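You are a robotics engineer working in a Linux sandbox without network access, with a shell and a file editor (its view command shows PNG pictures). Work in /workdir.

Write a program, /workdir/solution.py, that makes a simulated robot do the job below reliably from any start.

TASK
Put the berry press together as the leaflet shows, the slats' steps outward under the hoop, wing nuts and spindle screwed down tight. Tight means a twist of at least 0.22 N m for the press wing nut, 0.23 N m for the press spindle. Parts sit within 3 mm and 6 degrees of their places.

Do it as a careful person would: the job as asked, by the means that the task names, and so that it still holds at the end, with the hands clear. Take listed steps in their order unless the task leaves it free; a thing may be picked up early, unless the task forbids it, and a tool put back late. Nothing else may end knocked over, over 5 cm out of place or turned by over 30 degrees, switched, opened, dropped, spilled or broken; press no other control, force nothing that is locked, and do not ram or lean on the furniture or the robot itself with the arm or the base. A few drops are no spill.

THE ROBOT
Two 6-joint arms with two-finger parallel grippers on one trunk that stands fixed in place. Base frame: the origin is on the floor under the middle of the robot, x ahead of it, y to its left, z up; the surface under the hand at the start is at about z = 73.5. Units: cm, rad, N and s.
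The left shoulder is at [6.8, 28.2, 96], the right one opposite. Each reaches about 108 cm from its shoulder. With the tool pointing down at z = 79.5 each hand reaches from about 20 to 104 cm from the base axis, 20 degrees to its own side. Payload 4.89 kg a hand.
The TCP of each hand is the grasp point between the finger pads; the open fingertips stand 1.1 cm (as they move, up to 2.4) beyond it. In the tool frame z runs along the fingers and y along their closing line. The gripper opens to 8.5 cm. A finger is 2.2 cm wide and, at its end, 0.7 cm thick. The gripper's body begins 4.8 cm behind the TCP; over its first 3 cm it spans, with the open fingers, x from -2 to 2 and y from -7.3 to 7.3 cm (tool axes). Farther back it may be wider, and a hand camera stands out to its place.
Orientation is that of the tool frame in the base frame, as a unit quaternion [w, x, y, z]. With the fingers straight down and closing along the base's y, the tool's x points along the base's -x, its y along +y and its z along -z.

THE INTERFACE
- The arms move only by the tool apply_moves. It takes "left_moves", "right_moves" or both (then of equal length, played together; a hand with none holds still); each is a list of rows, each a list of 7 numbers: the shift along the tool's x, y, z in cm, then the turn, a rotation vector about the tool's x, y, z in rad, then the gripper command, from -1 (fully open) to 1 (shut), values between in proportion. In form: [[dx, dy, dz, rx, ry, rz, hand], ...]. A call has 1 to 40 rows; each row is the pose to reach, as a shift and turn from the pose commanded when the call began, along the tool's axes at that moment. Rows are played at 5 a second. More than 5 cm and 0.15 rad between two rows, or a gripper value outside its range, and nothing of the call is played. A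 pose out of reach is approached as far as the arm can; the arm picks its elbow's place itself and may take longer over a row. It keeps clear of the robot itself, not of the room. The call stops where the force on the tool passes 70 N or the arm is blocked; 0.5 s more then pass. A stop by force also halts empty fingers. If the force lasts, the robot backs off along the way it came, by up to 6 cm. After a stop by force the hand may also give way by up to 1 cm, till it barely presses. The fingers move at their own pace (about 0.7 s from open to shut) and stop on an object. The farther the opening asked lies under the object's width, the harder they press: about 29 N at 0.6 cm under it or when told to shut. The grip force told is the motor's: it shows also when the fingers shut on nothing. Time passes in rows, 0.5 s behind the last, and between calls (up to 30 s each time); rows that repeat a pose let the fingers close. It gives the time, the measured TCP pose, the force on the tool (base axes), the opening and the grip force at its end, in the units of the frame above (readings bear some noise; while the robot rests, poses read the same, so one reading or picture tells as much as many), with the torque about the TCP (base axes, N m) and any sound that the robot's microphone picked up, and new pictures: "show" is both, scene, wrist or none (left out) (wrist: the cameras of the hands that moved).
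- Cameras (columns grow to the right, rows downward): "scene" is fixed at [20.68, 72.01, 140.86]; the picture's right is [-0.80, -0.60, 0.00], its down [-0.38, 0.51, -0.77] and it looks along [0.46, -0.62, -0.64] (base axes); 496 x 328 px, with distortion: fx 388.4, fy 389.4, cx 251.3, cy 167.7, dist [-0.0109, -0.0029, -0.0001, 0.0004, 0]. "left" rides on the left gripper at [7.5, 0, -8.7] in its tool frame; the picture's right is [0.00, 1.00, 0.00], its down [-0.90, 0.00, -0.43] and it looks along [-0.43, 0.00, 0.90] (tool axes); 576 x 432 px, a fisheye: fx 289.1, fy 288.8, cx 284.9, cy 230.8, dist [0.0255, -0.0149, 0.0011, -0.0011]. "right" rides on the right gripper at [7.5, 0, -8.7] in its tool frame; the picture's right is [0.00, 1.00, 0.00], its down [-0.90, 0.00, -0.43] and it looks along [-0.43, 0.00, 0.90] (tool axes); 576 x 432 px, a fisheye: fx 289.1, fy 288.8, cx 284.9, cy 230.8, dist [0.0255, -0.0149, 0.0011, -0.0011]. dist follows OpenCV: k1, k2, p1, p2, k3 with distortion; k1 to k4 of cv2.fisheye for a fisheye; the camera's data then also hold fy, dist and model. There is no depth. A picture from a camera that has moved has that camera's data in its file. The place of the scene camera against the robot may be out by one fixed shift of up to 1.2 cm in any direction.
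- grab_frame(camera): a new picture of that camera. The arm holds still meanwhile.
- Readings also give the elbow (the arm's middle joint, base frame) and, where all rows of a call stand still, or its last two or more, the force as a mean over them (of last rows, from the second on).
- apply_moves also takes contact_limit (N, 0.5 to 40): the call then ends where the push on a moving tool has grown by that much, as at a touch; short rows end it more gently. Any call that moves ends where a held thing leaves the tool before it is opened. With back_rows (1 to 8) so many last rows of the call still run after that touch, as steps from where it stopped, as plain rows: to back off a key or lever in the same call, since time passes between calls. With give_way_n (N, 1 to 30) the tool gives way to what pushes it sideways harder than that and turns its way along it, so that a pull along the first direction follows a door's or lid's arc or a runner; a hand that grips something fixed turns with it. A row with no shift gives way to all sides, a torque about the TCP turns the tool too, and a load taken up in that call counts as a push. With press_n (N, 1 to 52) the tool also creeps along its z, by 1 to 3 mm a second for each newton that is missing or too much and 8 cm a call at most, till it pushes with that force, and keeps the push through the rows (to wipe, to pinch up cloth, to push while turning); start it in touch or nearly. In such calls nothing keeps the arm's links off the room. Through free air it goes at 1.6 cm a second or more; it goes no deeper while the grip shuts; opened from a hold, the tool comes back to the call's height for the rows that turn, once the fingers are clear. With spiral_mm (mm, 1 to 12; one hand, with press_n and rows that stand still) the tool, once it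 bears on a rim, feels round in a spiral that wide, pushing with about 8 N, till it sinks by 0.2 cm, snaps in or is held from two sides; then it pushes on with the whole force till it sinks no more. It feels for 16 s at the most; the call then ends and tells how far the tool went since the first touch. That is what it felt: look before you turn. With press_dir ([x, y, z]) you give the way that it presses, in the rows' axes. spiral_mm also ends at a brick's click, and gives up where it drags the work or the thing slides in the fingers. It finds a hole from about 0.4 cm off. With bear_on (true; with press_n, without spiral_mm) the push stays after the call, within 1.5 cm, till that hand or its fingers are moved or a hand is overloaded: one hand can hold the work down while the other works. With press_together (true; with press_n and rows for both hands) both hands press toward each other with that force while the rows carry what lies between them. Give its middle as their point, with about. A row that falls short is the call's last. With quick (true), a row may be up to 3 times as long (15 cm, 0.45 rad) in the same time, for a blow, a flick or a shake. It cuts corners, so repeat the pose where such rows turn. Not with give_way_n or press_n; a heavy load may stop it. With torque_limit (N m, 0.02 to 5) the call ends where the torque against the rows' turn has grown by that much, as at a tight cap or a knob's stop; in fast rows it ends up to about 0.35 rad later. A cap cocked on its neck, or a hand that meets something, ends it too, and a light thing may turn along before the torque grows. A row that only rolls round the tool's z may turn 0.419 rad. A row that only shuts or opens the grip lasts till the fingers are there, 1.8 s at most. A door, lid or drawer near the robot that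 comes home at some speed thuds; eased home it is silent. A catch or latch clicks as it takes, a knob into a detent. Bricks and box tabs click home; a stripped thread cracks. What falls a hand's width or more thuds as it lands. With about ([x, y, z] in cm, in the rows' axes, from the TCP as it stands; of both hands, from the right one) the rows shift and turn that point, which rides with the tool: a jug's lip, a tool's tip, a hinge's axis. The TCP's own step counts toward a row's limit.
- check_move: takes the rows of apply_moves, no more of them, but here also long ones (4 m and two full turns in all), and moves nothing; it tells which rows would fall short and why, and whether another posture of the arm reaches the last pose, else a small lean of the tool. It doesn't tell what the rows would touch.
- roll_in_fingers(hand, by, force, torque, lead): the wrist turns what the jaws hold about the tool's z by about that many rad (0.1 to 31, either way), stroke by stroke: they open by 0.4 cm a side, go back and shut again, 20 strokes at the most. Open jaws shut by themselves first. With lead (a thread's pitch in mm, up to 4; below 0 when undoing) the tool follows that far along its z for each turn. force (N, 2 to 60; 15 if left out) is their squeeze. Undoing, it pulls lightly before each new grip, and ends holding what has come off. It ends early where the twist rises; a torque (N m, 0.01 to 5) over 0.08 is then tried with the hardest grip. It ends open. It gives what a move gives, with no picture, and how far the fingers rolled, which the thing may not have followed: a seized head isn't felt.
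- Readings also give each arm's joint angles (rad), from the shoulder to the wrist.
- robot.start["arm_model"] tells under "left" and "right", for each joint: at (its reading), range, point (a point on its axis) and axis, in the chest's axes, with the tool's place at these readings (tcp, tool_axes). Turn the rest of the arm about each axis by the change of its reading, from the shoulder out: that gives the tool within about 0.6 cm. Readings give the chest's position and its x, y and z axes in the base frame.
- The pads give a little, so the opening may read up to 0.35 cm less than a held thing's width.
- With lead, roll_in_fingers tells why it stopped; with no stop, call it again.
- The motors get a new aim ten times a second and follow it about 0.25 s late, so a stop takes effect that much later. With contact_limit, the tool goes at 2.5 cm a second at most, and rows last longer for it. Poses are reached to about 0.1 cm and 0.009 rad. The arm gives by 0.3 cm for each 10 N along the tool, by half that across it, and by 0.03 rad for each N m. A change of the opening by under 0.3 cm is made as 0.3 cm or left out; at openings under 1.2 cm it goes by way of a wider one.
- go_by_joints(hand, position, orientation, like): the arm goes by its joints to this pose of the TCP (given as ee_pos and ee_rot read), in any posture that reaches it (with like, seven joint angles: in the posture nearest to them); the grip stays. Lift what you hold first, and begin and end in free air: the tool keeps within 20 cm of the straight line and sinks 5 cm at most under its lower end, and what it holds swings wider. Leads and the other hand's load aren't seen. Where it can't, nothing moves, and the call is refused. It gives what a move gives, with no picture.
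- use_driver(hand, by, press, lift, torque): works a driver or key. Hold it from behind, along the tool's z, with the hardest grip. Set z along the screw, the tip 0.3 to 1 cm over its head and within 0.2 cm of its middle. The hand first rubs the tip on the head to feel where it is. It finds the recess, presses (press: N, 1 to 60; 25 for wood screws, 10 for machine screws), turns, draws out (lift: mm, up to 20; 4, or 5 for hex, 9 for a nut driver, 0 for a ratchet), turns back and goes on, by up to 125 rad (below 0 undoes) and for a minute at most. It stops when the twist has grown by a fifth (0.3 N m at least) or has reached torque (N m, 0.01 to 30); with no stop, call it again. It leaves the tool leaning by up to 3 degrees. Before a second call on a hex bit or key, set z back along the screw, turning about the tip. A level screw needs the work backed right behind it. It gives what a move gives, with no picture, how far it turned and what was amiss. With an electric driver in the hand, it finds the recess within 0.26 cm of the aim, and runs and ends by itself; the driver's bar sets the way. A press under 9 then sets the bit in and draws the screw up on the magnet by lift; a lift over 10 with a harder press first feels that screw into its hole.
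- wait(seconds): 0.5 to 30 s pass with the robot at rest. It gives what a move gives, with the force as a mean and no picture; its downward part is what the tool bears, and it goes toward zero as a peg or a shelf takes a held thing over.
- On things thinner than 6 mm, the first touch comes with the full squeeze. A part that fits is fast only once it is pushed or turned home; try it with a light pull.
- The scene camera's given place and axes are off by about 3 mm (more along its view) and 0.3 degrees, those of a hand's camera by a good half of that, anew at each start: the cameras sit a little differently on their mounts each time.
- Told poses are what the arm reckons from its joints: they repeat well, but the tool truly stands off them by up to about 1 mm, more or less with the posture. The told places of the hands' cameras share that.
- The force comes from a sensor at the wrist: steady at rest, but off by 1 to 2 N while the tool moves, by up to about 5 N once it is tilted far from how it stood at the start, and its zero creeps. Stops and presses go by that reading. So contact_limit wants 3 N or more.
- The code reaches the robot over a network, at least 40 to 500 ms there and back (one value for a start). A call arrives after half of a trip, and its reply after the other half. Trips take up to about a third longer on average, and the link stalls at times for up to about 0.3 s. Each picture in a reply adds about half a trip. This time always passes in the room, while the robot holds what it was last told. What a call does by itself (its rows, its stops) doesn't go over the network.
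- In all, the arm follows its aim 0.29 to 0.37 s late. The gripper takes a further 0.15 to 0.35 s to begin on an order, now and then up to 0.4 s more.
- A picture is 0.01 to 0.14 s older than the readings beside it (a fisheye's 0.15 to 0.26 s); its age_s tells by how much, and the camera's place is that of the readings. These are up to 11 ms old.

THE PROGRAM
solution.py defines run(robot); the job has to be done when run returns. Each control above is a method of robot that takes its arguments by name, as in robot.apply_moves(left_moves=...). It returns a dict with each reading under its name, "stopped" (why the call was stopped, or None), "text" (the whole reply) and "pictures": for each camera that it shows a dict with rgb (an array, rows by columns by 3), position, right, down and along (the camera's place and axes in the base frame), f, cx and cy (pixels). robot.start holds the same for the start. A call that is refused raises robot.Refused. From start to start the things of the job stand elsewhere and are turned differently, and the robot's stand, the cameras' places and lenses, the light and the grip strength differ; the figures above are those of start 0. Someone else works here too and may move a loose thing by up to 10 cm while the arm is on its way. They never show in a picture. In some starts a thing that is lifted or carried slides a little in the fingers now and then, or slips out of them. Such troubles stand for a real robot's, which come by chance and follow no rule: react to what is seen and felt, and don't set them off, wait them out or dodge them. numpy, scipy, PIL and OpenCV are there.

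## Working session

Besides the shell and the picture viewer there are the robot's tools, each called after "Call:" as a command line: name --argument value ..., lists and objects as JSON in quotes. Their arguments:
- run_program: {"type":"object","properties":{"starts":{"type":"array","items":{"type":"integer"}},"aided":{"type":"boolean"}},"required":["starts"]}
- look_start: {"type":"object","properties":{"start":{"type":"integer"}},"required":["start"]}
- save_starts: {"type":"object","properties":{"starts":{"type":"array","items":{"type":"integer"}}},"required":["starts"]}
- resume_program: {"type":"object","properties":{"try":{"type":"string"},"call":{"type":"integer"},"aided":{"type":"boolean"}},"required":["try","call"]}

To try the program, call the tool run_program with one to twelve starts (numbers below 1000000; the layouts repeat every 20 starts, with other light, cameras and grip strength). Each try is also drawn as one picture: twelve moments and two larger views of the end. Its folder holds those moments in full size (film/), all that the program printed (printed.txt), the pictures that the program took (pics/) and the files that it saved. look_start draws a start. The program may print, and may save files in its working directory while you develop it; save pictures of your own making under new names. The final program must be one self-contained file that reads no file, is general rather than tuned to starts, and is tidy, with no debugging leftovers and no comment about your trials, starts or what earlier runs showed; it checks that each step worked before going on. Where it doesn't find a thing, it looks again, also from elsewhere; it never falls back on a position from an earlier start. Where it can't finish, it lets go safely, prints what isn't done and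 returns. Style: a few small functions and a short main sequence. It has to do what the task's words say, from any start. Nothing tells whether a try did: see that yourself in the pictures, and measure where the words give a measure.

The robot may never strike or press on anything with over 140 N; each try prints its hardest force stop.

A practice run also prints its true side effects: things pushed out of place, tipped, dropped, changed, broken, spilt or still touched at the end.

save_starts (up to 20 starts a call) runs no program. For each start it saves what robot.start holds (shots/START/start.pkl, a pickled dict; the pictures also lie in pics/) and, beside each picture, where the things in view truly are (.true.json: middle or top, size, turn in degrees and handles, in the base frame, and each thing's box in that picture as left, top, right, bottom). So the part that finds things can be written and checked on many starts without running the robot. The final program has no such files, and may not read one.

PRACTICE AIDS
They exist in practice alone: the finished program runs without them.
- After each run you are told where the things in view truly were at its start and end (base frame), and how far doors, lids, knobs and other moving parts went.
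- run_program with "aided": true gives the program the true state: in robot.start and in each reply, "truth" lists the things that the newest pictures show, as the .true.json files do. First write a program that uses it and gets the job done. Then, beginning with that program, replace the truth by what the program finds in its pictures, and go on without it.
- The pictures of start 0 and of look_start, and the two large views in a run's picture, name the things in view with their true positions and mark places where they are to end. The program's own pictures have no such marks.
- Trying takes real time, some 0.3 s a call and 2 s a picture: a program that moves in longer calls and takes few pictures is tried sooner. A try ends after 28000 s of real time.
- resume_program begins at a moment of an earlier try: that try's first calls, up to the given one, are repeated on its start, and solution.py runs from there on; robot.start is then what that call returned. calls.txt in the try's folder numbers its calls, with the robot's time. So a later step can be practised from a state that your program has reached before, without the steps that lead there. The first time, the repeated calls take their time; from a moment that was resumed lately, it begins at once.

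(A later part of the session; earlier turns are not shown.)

View /tmp/a.png

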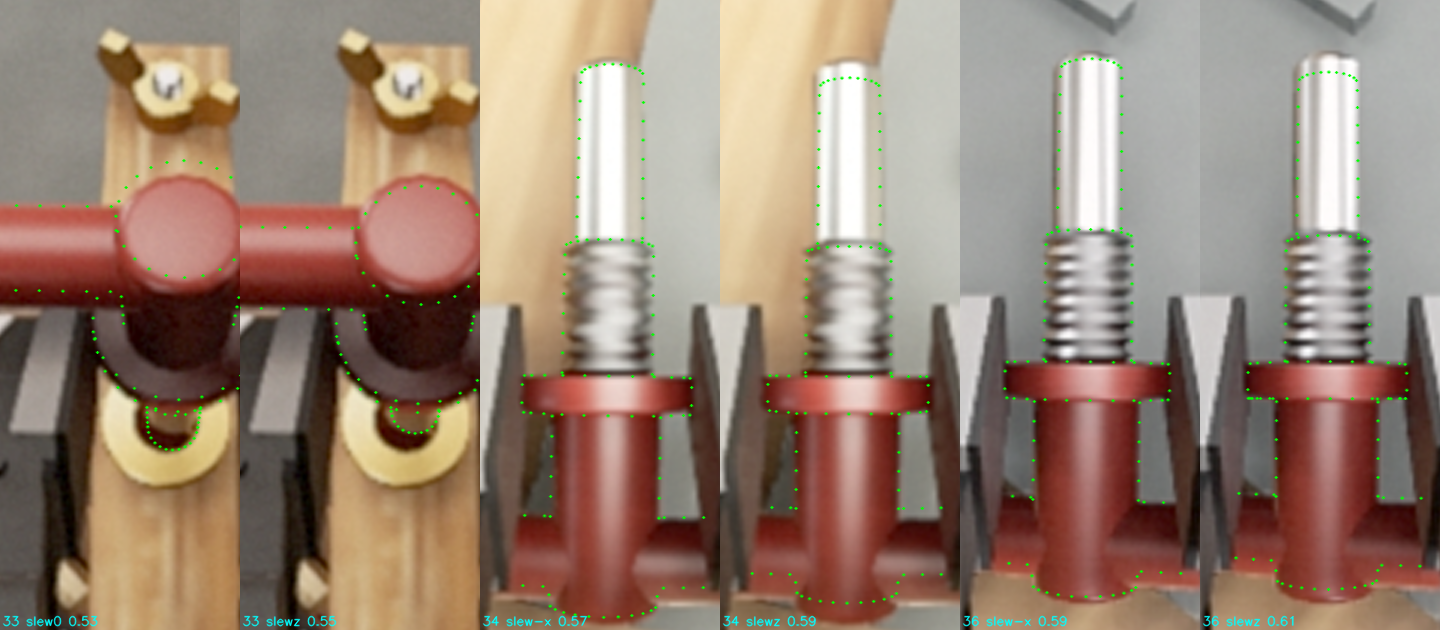

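```bash
cd /workdir && wc -l src/* && cat src/g_pick.py
```

```text
  177 src/a_geom.py
  139 src/b_parts.py
  151 src/c_vision.py
  132 src/d_find.py
   60 src/debug.py
  117 src/e_arm.py
  207 src/f_bench.py
  127 src/g_pick.py
  187 src/h_place.py
  207 src/i_job.py
   30 src/lib0.py
 1534 total
# ---------------------------------------------------------------- picking

PICK_ROOM, LEAST_ROOM = 1.8, 0.7
STILL = [0.03, 0.03, 0.03, 0.003, 0.002, 0.003]
SLID, SLEWED = [0.5, 0.03, 0.25, 0.01, 0.15, 0.01], [0.5, 0.05, 0.25, 0.1, 0.15, 0.1]


def cheapest(options):
    return min(options, key=lambda option: option[0], default=(np.inf, None))


def hand_on(bench, part, frame, hold, width):
    """The tool's pose for a hold, lifted if need be to keep the fingertips, open and shut, off the mat."""
    tips = put(frame @ hold, [[x, side * (opening / 2 + thickness), tip_reach(opening)] for x in both_ways(1.1)
                              for side in (1, -1) for thickness in (0, 0.7) for opening in (width, width + PICK_ROOM)])
    floor = np.maximum(bench.floor_under(tips), put(frame, part.shape.points)[:, 2].min())
    closing = (frame @ hold)[:3, 1]
    up = Z - closing[2] * closing
    return moved(frame @ hold, up / max(up[2], 0.1) * (floor + 0.15 - tips[:, 2]).max(initial=0))


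def pick_cost(bench, arm, thing, frame, hold, width):
    """How awkward a hold is on the thing where it lies. One that leaves little of it between the pads is dear,
    and so is one that has failed."""
    tool = hand_on(bench, thing.part, frame, hold, width)
    x, y, z = put(inv(tool) @ frame, thing.part.shape.points).T
    bite = np.minimum(1.1 - abs(x), tip_reach(width) - z)[abs(y) > width / 2 - 0.05].max(initial=0)
    failures = sum(norm(offset(tool, failed) * np.repeat([1, 5], 3)) < 1 for failed in bench.failed_grips)
    load, bodies = Thing(thing.part, inv(hold)), bench.bodies(thing)
    cost = bench.pose_cost(arm, tool, width + PICK_ROOM, load, bodies)
    if 8 < cost < np.inf:
        cost = min(cost, 4 + bench.pose_cost(arm, tool, width + LEAST_ROOM, load, bodies))
    return (cost + 100 * max(0, 0.4 - bite) + 3 * max(0, 0.8 - bite) + 12 * failures
            - 0.01 * norm(frame[:3, 3] - bench.base[:3, 3]))


def best_target(bench, arm, load, width, targets, bodies):
    return cheapest((bench.pose_cost(arm, target @ inv(load.frame), width + LEAST_ROOM, load, bodies)
                     + 5 * (lean_of(target) > 0.1), target) for target in targets)


def plan_carry(bench, things, holds, targets, surcharge=0):
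    """The easiest way to bring one of the things to one of the target poses:
    (cost, arm, thing, the thing's pose, the hold on it, its width there)."""
    options, part = [], things[0].part
    choices = [(thing, frame) for thing in things
               for end in (part.either_end(thing.frame) if part is PILLAR else [thing.frame]) for frame in part.alike(end)]
    for hold, width, cost in sorted(holds, key=lambda entry: entry[2]):
        load, cost = Thing(part, inv(hold)), cost + surcharge
        for arm in bench.arms if cost < cheapest(options)[0] + 0.5 else ():
            at_pick, *choice = cheapest((pick_cost(bench, arm, thing, frame, hold, width), thing, frame)
                                        for thing, frame in choices)
            if cost + at_pick < cheapest(options)[0]:
                at_place = best_target(bench, arm, load, width, targets, bench.bodies(choice[0]))[0]
                options.append((cost + at_pick + at_place, arm, *choice, hold, width))
    return cheapest(options)


def sight(bench, arm, thing, frame, hold, width):
    """Brings the hand over the thing, looking at it on the way; tells whether it lies as was thought."""
    part, views = thing.part, thing.views
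    tool, heart = hand_on(bench, part, frame, hold, width), put(frame, part.shape.heart)
    if lean_of(frame) > 0.5:
        views.append(bench.look_from(arm, heart + Z * 17, np.clip(arm.roll(tool), -2.3, 2.3)))
    hover = moved(tool, Z * (put(frame, part.shape.points)[:, 2].max() + 1.5 - put(tool, FINGERTIPS)[:, 2].min()))
    arm.width = width + PICK_ROOM
    bench.travel(arm, bench.raised(moved(hover, Z * 5)))
    views.append(arm.look())
    arm.move(hover, pace=3, settle=1)
    views.append(arm.look())
    if heart[2] > bench.base[2, 3] + 8:
        bench.refresh_base(views[-2:], arm)
    thing.frame, score = locate(part, frame, views, bench.bodies(thing), retries=3)
    DBG('sight', part.name, arm.side, thing.frame, offset(frame, thing.frame), score)
    if score < SURE:
        bench.false_finds.append(heart)
        raise Trouble(f"the {part.name} is not where it was")
    return norm(offset(frame, thing.frame)[3:]) < 0.3


def grasp(bench, arm, thing, hold, width):
    """Grips the thing under the hand."""
    part, tool = thing.part, hand_on(bench, thing.part, thing.frame, hold, width)
    gap = bench.clearance(tool, width + PICK_ROOM, bench.bodies(thing))
    arm.grip(width + np.clip(PICK_ROOM + 2 * (gap - 0.15), LEAST_ROOM, PICK_ROOM))
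    arm.move(at_height(tool, arm.aim[2, 3] - 1))
    for force in (6, 8):
        if not arm.move(tool, pace=0.4, contact_limit=force) or offset(tool, arm.tool)[2] < 0.3:
            break
    short = offset(tool, arm.tool)[2]
    if short < 0.5:
        arm.grip(0)
    DBG('  gripped', offset(tool, arm.tool), arm.opening, arm.force)
    if short >= 0.5 or abs(arm.opening + 0.1 - width) > 0.4:
        bench.failed_grips.append(tool)
        raise Trouble(f"the fingers missed the {part.name}")
    bench.loose.remove(thing)
    arm.load = Thing(part, inv(moved(tool, Z * short)) @ thing.frame)


def lift(bench, arm):
    """Lifts the gripped part; if it is stuck, or is about to slip out, it is left where it was."""
    part, start, opening = arm.load.part, arm.aim, arm.opening
    is_stuck = arm.move(moved(start, Z * 3.5), pace=0.5, settle=1, contact_limit=7) and part.lead
    if is_stuck or abs(arm.opening - opening) > 0.25:
        arm.move(start, pace=0.3, contact_limit=3)
        arm.load = None
        raise Trouble(f"the {part.name} does not come up well")
    measure_load(bench, arm, arm.look())


def measure_load(bench, arm, view, least=0.2, doubt=0.0):
    """Measures how the held part sits between the pads: as it was, slid along them, slid far, or slewed.
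    doubt tells how much more clearly than usual a change has to show."""
    part, frame, score = arm.load.part, None, -1
    near, far = [np.zeros(3)], [0.8 * X, -0.8 * X, 0.9 * Z]
    for slack, shifts in ((STILL, near), (SLID, near), (SLID, far), (SLEWED, near + far)):
        other, better = likeliest(fit(part.shape, view.tool @ pose(shift) @ arm.load.frame, [view], slack, bench.bodies(),
                                      view.tool @ pose(Z * 1.5), retries=3) for shift in shifts)
        if better > score + 0.06:
            frame, score = other, better + doubt * (slack is STILL)
    DBG('  held', part.name, offset(arm.load.frame, inv(view.tool) @ frame), score, arm.opening)
    if score < least:
        raise Trouble(f"the {part.name} does not sit in the fingers as it should")
    arm.load.frame = inv(view.tool) @ frame
```

```bash
cd /workdir && cat src/h_place.py
```

```text
# ---------------------------------------------------------------- placing

THREADED, LOOSE = [0.2, 0.2, 0.2, 0.01, 0.01, 0.3], [0.4, 0.4, 0.3, 0.05, 0.05, 0.05]


def is_started(bench, arm, place, depth):
    """Whether the held part is a hoop that is over the slats already, or a screw part that is on its thread."""
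    miss = offset(bench.base @ place, arm.tool @ arm.load.frame)
    reach = 1.2 if arm.load.part is HOOP else 0.4 if arm.load.part.lead else 0
    return norm(miss[:2]) < reach and -1.5 < miss[2] < depth - 0.3


def line_up(bench, arm, place, least=0.2):
    """Brings the held part to a pose on the base, by sight; gives the tool's pose there."""
    bench.travel(arm, bench.raised(bench.base @ place @ inv(arm.load.frame), arm.load))
    for is_high in (True, False):
        view = arm.look()
        measure_load(bench, arm, view, least, 0 if is_high else 0.1)
        if not bench.refresh_base([view], arm) and not is_high:
            raise Trouble("the base is not where it was")
        DBG('  miss', offset(arm.tool @ arm.load.frame, bench.base @ place), 'lag', offset(arm.aim, arm.tool))
        goal = bench.base @ place @ inv(arm.load.frame)
        if is_high:
            arm.move(at_height(goal, max(arm.aim[2, 3], goal[2, 3] + 0.8)), goal, pace=3, settle=1)
    return goal


def lower(arm, seat, height, force):
    """Lets the load down to a height over its seat, slowly at the end; gives the height it got to."""
    goal = moved(seat, Z * height)
    near = moved(goal, Z * min(1.2, offset(goal, arm.aim)[2]))
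    arm.play(arm.line(arm.aim, near, 0.45) + arm.line(near, goal, 0.13), contact_limit=force)
    DBG('  lowered', offset(seat @ arm.load.frame, arm.tool @ arm.load.frame), arm.force, arm.moment)
    return offset(seat, arm.tool)[2]


def enter(bench, arm, place, depth):
    """Starts the held part into its place; where it lands on the rim, it tries close beside, then lines
    up anew and tries farther out. Gives the tool's pose with the part seated."""
    rings = ((0.3, 6), (0.55, 10)) if arm.load.part is SPINDLE else ((0.09, 4), (0.16, 8), (0.25, 8))
    for attempt, (radius, count) in enumerate(rings):
        hover = line_up(bench, arm, moved(place, Z * (depth + 0.8)), SURE if attempt else 0.2)
        for sidestep in [np.zeros(3)] + [put(turn, Y * radius) for turn in around(count)]:
            seat = moved(hover, (bench.base @ place)[:3, :3] @ sidestep - Z * (depth + 0.8))
            arm.move(moved(seat, Z * (depth + 0.5)))
            if lower(arm, seat, depth - 0.6, 4) < depth - 0.42:
                return seat
    raise Trouble(f"the {arm.load.part.name} does not go into its place")


def wiggle(arm, seat, radius):
    """Stirs and twists the held part a little, under a light push."""
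    start = at_height(seat, arm.aim[2, 3]) @ arm.load.frame
    waves = radius * np.sin(np.outer(np.linspace(0, 2 * PI, 40), [2, 3, 5]))
    arm.play([moved(start, [x, y, 0], Z * yaw / 9) @ inv(arm.load.frame) for x, y, yaw in waves],
             press_n=4, press_dir=[-float(share) for share in arm.aim[2, :3]])


def insert(bench, arm, place, depth):
    seat = enter(bench, arm, place, depth)
    for radius in (0, 0.12, 0.2, 0.28):
        if radius:
            wiggle(arm, seat, radius)
        if any(lower(arm, seat, -0.35, force) < (min(1.5, depth / 2) if radius else 0.25) for force in (8, 10)):
            return
    raise Trouble(f"the {arm.load.part.name} does not go all the way down")


def work_hoop_down(bench, arm, place, depth):
    """Twists the hoop to and fro, letting it sink as far as it goes without force, and pushes it onto the steps."""
    def tool_at(height, yaw=0.0):
        return moved(bench.base @ place, Z * height, Z * yaw) @ inv(arm.load.frame)

    height = 0.5 if is_started(bench, arm, place, depth) else depth + 0.1
    if height > depth:
        line_up(bench, arm, moved(place, Z * (depth + 1)))
    arm.move(tool_at(height), pace=0.2, settle=3)
    idle, firm = arm.force[2], 0
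    for stroke in range(36):
        arm.move(tool_at(height, (0.11 if height > 0 else 0.06) * (-1) ** stroke), pace=0.4, settle=3)
        firm = firm + 1 if arm.force[2] - idle > 2.2 else 0
        DBG('  hoop', height, arm.force[2] - idle)
        if height < -0.35 or firm >= (3 if height < 0.1 else 6):
            break
        if not firm:
            height -= 0.15 if height > 0.2 else 0.07
    if height > 1:
        raise Trouble("the hoop does not go over the slats")
    arm.move(tool_at(height + 0.08), pace=0.25, settle=1)


def centre(bench, arm, place):
    """Shifts the held hoop or plunger on its seat till it shows in the middle of its play."""
    for _ in range(5):
        view = arm.look()
        bench.refresh_base([view], arm)
        if arm.load.part is HOOP:
            seen, _ = fit(HOOP.shape, arm.tool @ arm.load.frame, [view], LOOSE, bench.press(), retries=2)
            DBG('  slid', offset(arm.tool @ arm.load.frame, seen), _)
            arm.load.frame = inv(arm.tool) @ seen
        miss = offset(bench.base @ place, arm.tool @ arm.load.frame)
        DBG('  centre', miss, arm.force)
        if norm(miss[:2]) < 0.07:
            return
        arm.move(moved(at_height(arm.aim, arm.tool[2, 3]), miss[:3] * [-0.8, -0.8, 0]), pace=0.15, settle=2, contact_limit=5)


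def let_go(arm):
    arm.load = None
    arm.grip(arm.opening + 0.15 + LEAST_ROOM)
    arm.move(arm.aim @ pose(-Z * 4.5), pace=1.5, settle=1)


def check_place(bench, step, views):
    """Notes and tells whether the step's part shows in its place."""
    part, place, _ = STEPS[step]
    bench.fitted.pop(step, None)
    slack, leeway = THREADED if part.lead else LOOSE, 0.23 if part in (HOOP, PLUNGER) else 0.35
    frame, edges = likeliest(fit(part.shape, bench.base @ place @ pose(turn=Z * yaw), views, slack, bench.press(), retries=2)
                             for yaw in np.arange(0, PI, 0.3 if part.lead else PI))
    score = edges * colour_share(part, frame, views, bench.press())
    miss = put(frame, part.shape.heart) - put(bench.base @ place, part.shape.heart)
    DBG('  placed', step, part.name, miss, np.degrees(lean_of(frame)), score, colour_share(part, frame, views, bench.press()))
    shows = edges > 0.42 and score > {HOOP: 0.15, PLUNGER: 0.48}.get(part, 0.33)
    if shows and norm(miss[:2]) < leeway and abs(miss[2]) < 0.45 and lean_of(frame) < 0.09:
        bench.fitted[step] = inv(bench.base) @ frame if part.lead else place
    return step in bench.fitted


# ---------------------------------------------------------------- screwing

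TIGHT = 0.34


def tighten(arm, idle):
    """Turns on in small steps; tells whether the twist has reached the aim."""
    while arm.roll(arm.aim) > -2.85:
        arm.twist(0.05)
        twist = arm.moment[2] - idle
        DBG('  twist', twist, arm.roll(arm.tool), arm.opening)
        if twist > TIGHT:
            return True
    return False


def regrip(arm, part, axis, height):
    """Opens wide, takes the wrist half a turn back, and grips the part on its thread again."""
    hold, width, _ = part.holds[0]
    arm.load = None
    arm.grip(2 * norm(part.shape.points[:, :2]).max() + 1.1)
    arm.move(arm.rolled(axis + Z * (height + hold[2, 3]), -Z, arm.roll(arm.aim)))
    arm.twist(-PI)
    arm.trim()
    idle = arm.force, arm.moment[2]
    arm.grip(0)
    if abs(arm.opening + 0.1 - width) > 0.4:
        raise Trouble(f"the fingers missed the {part.name}")
    return idle


def screw_down(bench, arm, place, depth):
    """Sets the held part on its thread and turns it, half a turn at a time, till it is tight."""
    part, axis = arm.load.part, (bench.base @ place)[:3, 3]
    if is_started(bench, arm, place, depth):
        held = arm.aim @ arm.load.frame
        seat = pose(axis, Z * yaw_of(held)) @ inv(arm.load.frame)
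        DBG('  straighten', offset(held, seat @ arm.load.frame))
        arm.move(moved(seat, Z * (held[2, 3] - axis[2])), pace=0.2, settle=1)
    else:
        wound = arm.rolled(axis, -Z, 2.7) @ arm.load.frame
        seat = enter(bench, arm, pose(place[:3, 3], Z * (yaw_of(wound) - yaw_of(bench.base))), depth)
    idle_force, idle_twist, axis = arm.force, arm.moment[2], (seat @ arm.load.frame)[:3, 3]
    lower(arm, seat, 0, 4)
    arm.twist(arm.roll(arm.aim) + PI / 2, pace=0.145, axis=axis, press_n=4, torque_limit=0.15)
    height = offset(seat, arm.tool)[2]
    for _ in range(int(2 * height / part.lead) + 8):
        DBG('  stroke', height, arm.tool[2, 3] - seat[2, 3], arm.force - idle_force, arm.moment, arm.opening)
        axis = axis + (arm.force - idle_force) * [0.007, 0.007, 0]
        idle_force, idle_twist = regrip(arm, part, axis, height)
        height = max(0.1, height - part.lead / 2)
        pace = 0.4 if height > 0.22 + part.lead / 2 else 0.145
        stop = arm.twist(arm.roll(arm.aim) + PI / 2, part.lead / 2, pace, torque_limit=0.12)
        if stop and tighten(arm, idle_twist):
            return
    raise Trouble(f"the {part.name} does not get tight")
```

```bash
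cd /workdir && cat src/i_job.py
```

```text
# ---------------------------------------------------------------- the job

def stopovers(bench, part, attitudes, but=None):
    """Free places on the mat before the base where the part can be put down, turned like one of the attitudes."""
    frames = []
    for attitude in attitudes:
        rest = moved(attitude, -put(attitude, part.shape.heart))
        rest = moved(rest, -Z * put(rest, part.shape.points)[:, 2].min())
        frames += [pose([-15, y, 0]) @ turn @ rest for y in (-8, 0, 8) for turn in around(8)]
    return [bench.mat @ frame for frame in frames if put(frame, part.shape.points)[:, 0].min() > -21
            and gap_to(bench.bodies(but), put(bench.mat @ frame, part.shape.points[::5])) > 1]


def standing_places(bench, part, but=None):
    """Where the part can be stood up: the spindle loosely in the beam, the others on the mat.
    The squat ones also right themselves from a lean."""
    if part is SPINDLE:
        return [bench.base @ pose(Z * 12.5) @ turn for turn in around(16)]
    leans = {NUT: both_ways(X * 0.5), PLUNGER: both_ways(Y * 0.5)}.get(part, [])
    return stopovers(bench, part, [np.eye(4)] + [pose(turn=lean) for lean in leans], but)


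def lying_places(bench, part, frame, but=None):
    """Where the part can be laid in the open: a wing nut or the spindle on its side, the others turned as they are."""
    return stopovers(bench, part, part.alike(part.falls[0]) if part.lead else [frame], but)


def set_down(bench, arm, lying_cost=30):
    """Puts the held part down, standing unless that is so much more awkward than lying."""
    load, part, bodies = arm.load, arm.load.part, bench.bodies()
    cost, target = best_target(bench, arm, load, arm.opening, standing_places(bench, part), bodies)
    if cost > lying_cost:
        other, flat = best_target(bench, arm, load, arm.opening, lying_places(bench, part, arm.tool @ load.frame), bodies)
        cost, target = cheapest([(cost, target), (other + lying_cost, flat)])
    DBG('set down', part.name, cost, target)
    if cost == np.inf:
        raise Trouble(f"there is no room to put the {part.name} down")
    seat = target @ inv(load.frame)
    if target[2, 3] > bench.base[2, 3] + 10:
        seat = enter(bench, arm, inv(bench.base) @ target, 2.8)
    else:
        bench.travel(arm, moved(seat, Z * 2))
    any(lower(arm, seat, -1, force) < 0.3 for force in (3, 4))
    frame = arm.tool @ load.frame
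    bench.loose.append(Thing(part, frame if lean_of(frame) > 0.7 else pose(target[:3, 3], Z * yaw_of(frame))))
    let_go(arm)


def free_courses(bench, thing):
    """Ways to push a lying thing, along its own axes or the mat's: how cramped it then lies, a frame just
    behind it with x along the way, and the distance."""
    points, heart = (put(thing.frame, local) for local in (thing.part.shape.points, thing.part.shape.heart))
    for yaw in (np.arctan2(thing.frame[1, 2], thing.frame[0, 2]), yaw_of(bench.mat)):
        for course in (pose([*heart[:2], points[:, 2].min()], Z * yaw) @ turn for turn in around(4)):
            way = course[:3, 0]
            behind = course @ pose([((points - heart) @ way).min() - 2, 0, -0.4])
            repeats = sum(norm(offset(behind, tried)[:2]) < 3 for tried in bench.failed_grips)
            for distance in np.arange(1.5, 13, 1.5):
                gap = gap_to(bench.bodies(thing) + bench.stands, points + way * distance)
                x, y, _ = put(inv(bench.mat), heart + way * distance)
                if gap < -0.3 or x < -17:
                    break
                if distance > 4:
                    yield 6 * repeats + 0.3 * np.hypot(x + 15, abs(y) - 16) - min(gap, 4), behind, distance


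def plan_shove(bench, thing):
    """The best way to push a lying thing toward the open with the shut fingers:
    (cost, arm, the tool's first pose, its shift)."""
    bodies = bench.bodies(thing)
    for cramp, behind, distance in sorted(free_courses(bench, thing), key=lambda course: course[0]):
        tools = [behind @ pose(turn=X * lean) @ pose(Z * (3.2 + abs(lean))) @ turn @ DOWN
                 for lean in (0, *both_ways(0.2, 0.4)) for turn in around(8)]
        shift = behind[:3, 0] * distance
        cost, arm, tool = cheapest((max(bench.pose_cost(arm, moved(tool, shift * share), 0, None, bodies)
                                        for share in np.linspace(0, 1, 5)), arm, tool)
                                   for tool in tools for arm in bench.arms)
        if cost < 10:
            return cramp + cost, arm, tool, shift
    return np.inf, None


def shove(bench, things):
    """Pushes one of the lying things into the open; tells whether there was a way to."""
    cost, *plan = cheapest(plan_shove(bench, thing) for thing in things if lean_of(thing.frame) > 1)
    DBG('SHOVE', cost, *plan[1:])
    if cost < np.inf:
        arm, tool, shift = plan
        bench.failed_grips.append(tool)
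        arm.width = 0
        bench.travel(arm, moved(tool, Z * 4))
        arm.move(tool, moved(tool, shift), pace=0.4, contact_limit=5)
        arm.move(moved(arm.aim, Z * 4 - 0.05 * shift), pace=1)
    return cost < np.inf


def plan_fetch(bench, part, place):
    """Plans to take a part straight to its place, else to stand it up first, else to shift it into the open.
    Gives the plan, and whether it leads to the place."""
    things = [thing for thing in bench.loose if thing.part is part]
    if not things:
        raise Trouble(f"no {part.name} was found")
    direct = plan_carry(bench, things, part.holds, [bench.base @ place @ turn for turn in around(4 if part.lead else part.turns)])
    plan, holds = direct, [*part.holds, *part.spare_holds]
    for thing in things:
        if plan[0] > 10:
            plan = cheapest([plan, plan_carry(bench, [thing], holds, standing_places(bench, part, thing), 8)])
        if plan[0] > 25:
            plan = cheapest([plan, plan_carry(bench, [thing], holds, lying_places(bench, part, thing.frame, thing), 20)])
    DBG('PLAN', part.name, plan[0], plan is direct, plan[1] and plan[1].side, *plan[4:])
    if plan[0] > 40 and shove(bench, things):
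        raise Trouble(f"the {part.name} had to be pushed into the open")
    if plan[0] > 70:
        raise Trouble(f"no hand gets at the {part.name}")
    return plan[1:], plan is direct


def fetch(bench, part, place, depth):
    """Gets a part into a hand that can fit it; gives that arm."""
    for _ in range(6):
        (arm, thing, frame, hold, width), is_direct = plan_fetch(bench, part, place)
        if sight(bench, arm, thing, frame, hold, width):
            grasp(bench, arm, thing, hold, width)
            if not (is_direct and is_started(bench, arm, place, depth)):
                lift(bench, arm)
            if is_direct:
                return arm
            set_down(bench, arm)
    raise Trouble(f"no hand gets a good hold of the {part.name}")


def do_step(bench, step):
    part, place, depth = STEPS[step]
    arm = fetch(bench, part, place, depth)
    bench.begun.add(step)
    if part.lead:
        screw_down(bench, arm, place, depth)
    else:
        target = best_target(bench, arm, arm.load, arm.opening, part.alike(bench.base @ place), bench.bodies())[1]
        if is_started(bench, arm, place, depth):
            target = min(part.alike(target), key=lambda frame: norm(offset(frame, arm.tool @ arm.load.frame)))
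        target = inv(bench.base) @ target
        (work_hoop_down if part is HOOP else insert)(bench, arm, target, depth)
        if part in (HOOP, PLUNGER):
            centre(bench, arm, target)
    let_go(arm)
    bench.fitted[step], views = place, [arm.look()]
    bench.refresh_base(views, arm)
    if not (check_place(bench, step, views) or check_place(bench, step, bench.changes(bench.view_press()))):
        bench.begun.remove(step)
        raise Trouble(f"the {part.name} does not sit in its place")


def free_hands(bench):
    for arm in bench.arms:
        if arm.load:
            set_down(bench, arm, -20 if arm.load.part is SPINDLE else 30)
        elif arm.width == 0:
            let_go(arm)


def get_bearings(bench):
    bench.find_base()
    for arm in bench.arms:
        bench.calibrate(arm)
    bench.mat = bench.base
    bench.first_areas = [bench.view_press(), *bench.view_mat()]
    bench.survey(bench.first_areas)
    bench.stands = [(STANDS[thing.part], thing.frame) for thing in bench.loose if thing.part in STANDS]
    bench.stands.append((LEAFLET, bench.find_leaflet(bench.first_areas[0][0])))
    DBG('leaflet', inv(bench.base) @ bench.stands[-1][1])


def take_stock(bench):
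    """After a trouble: sees anew what sits on the press, and where the other parts lie."""
    free_hands(bench)
    press = bench.view_press()
    views, suspects = bench.changes(press), [STEPS[bench.open_steps()[0]][0]]
    if suspects == [HOOP] and likeliest(bench.perched(HOOP, views))[1] < 0.15:
        suspects.append(SLAT)
    for step in sorted(bench.begun):
        if STEPS[step][0] in [HOOP, *suspects] and not STEPS[step][0].lead:
            check_place(bench, step, views)
    if bench.open_steps():
        bench.survey([press, *bench.view_mat()])


def run(robot):
    bench, tally = Bench(robot), []
    while bench.open_steps() and len(tally) < 20 and tally.count(len(bench.fitted)) < 8 and bench.vain_searches < 4:
        try:
            take_stock(bench) if bench.first_areas else get_bearings(bench)
            for step in bench.open_steps():
                do_step(bench, step)
            check_place(bench, HOOP_STEP, bench.changes(bench.view_press()))
        except (Trouble, robot.Refused) as trouble:
            print(f"Trouble: {trouble}")
            DBG('TROUBLE', trouble)
        tally.append(len(bench.fitted))
    try:
        free_hands(bench)
        for arm in bench.arms:
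            bench.park(arm)
    except (Trouble, robot.Refused) as trouble:
        print(f"Trouble: {trouble}")
    missing = [STEPS[step][0].name for step in bench.open_steps()]
    print(f"Not fitted: {', '.join(missing)}." if missing else "The press is put together.")
```

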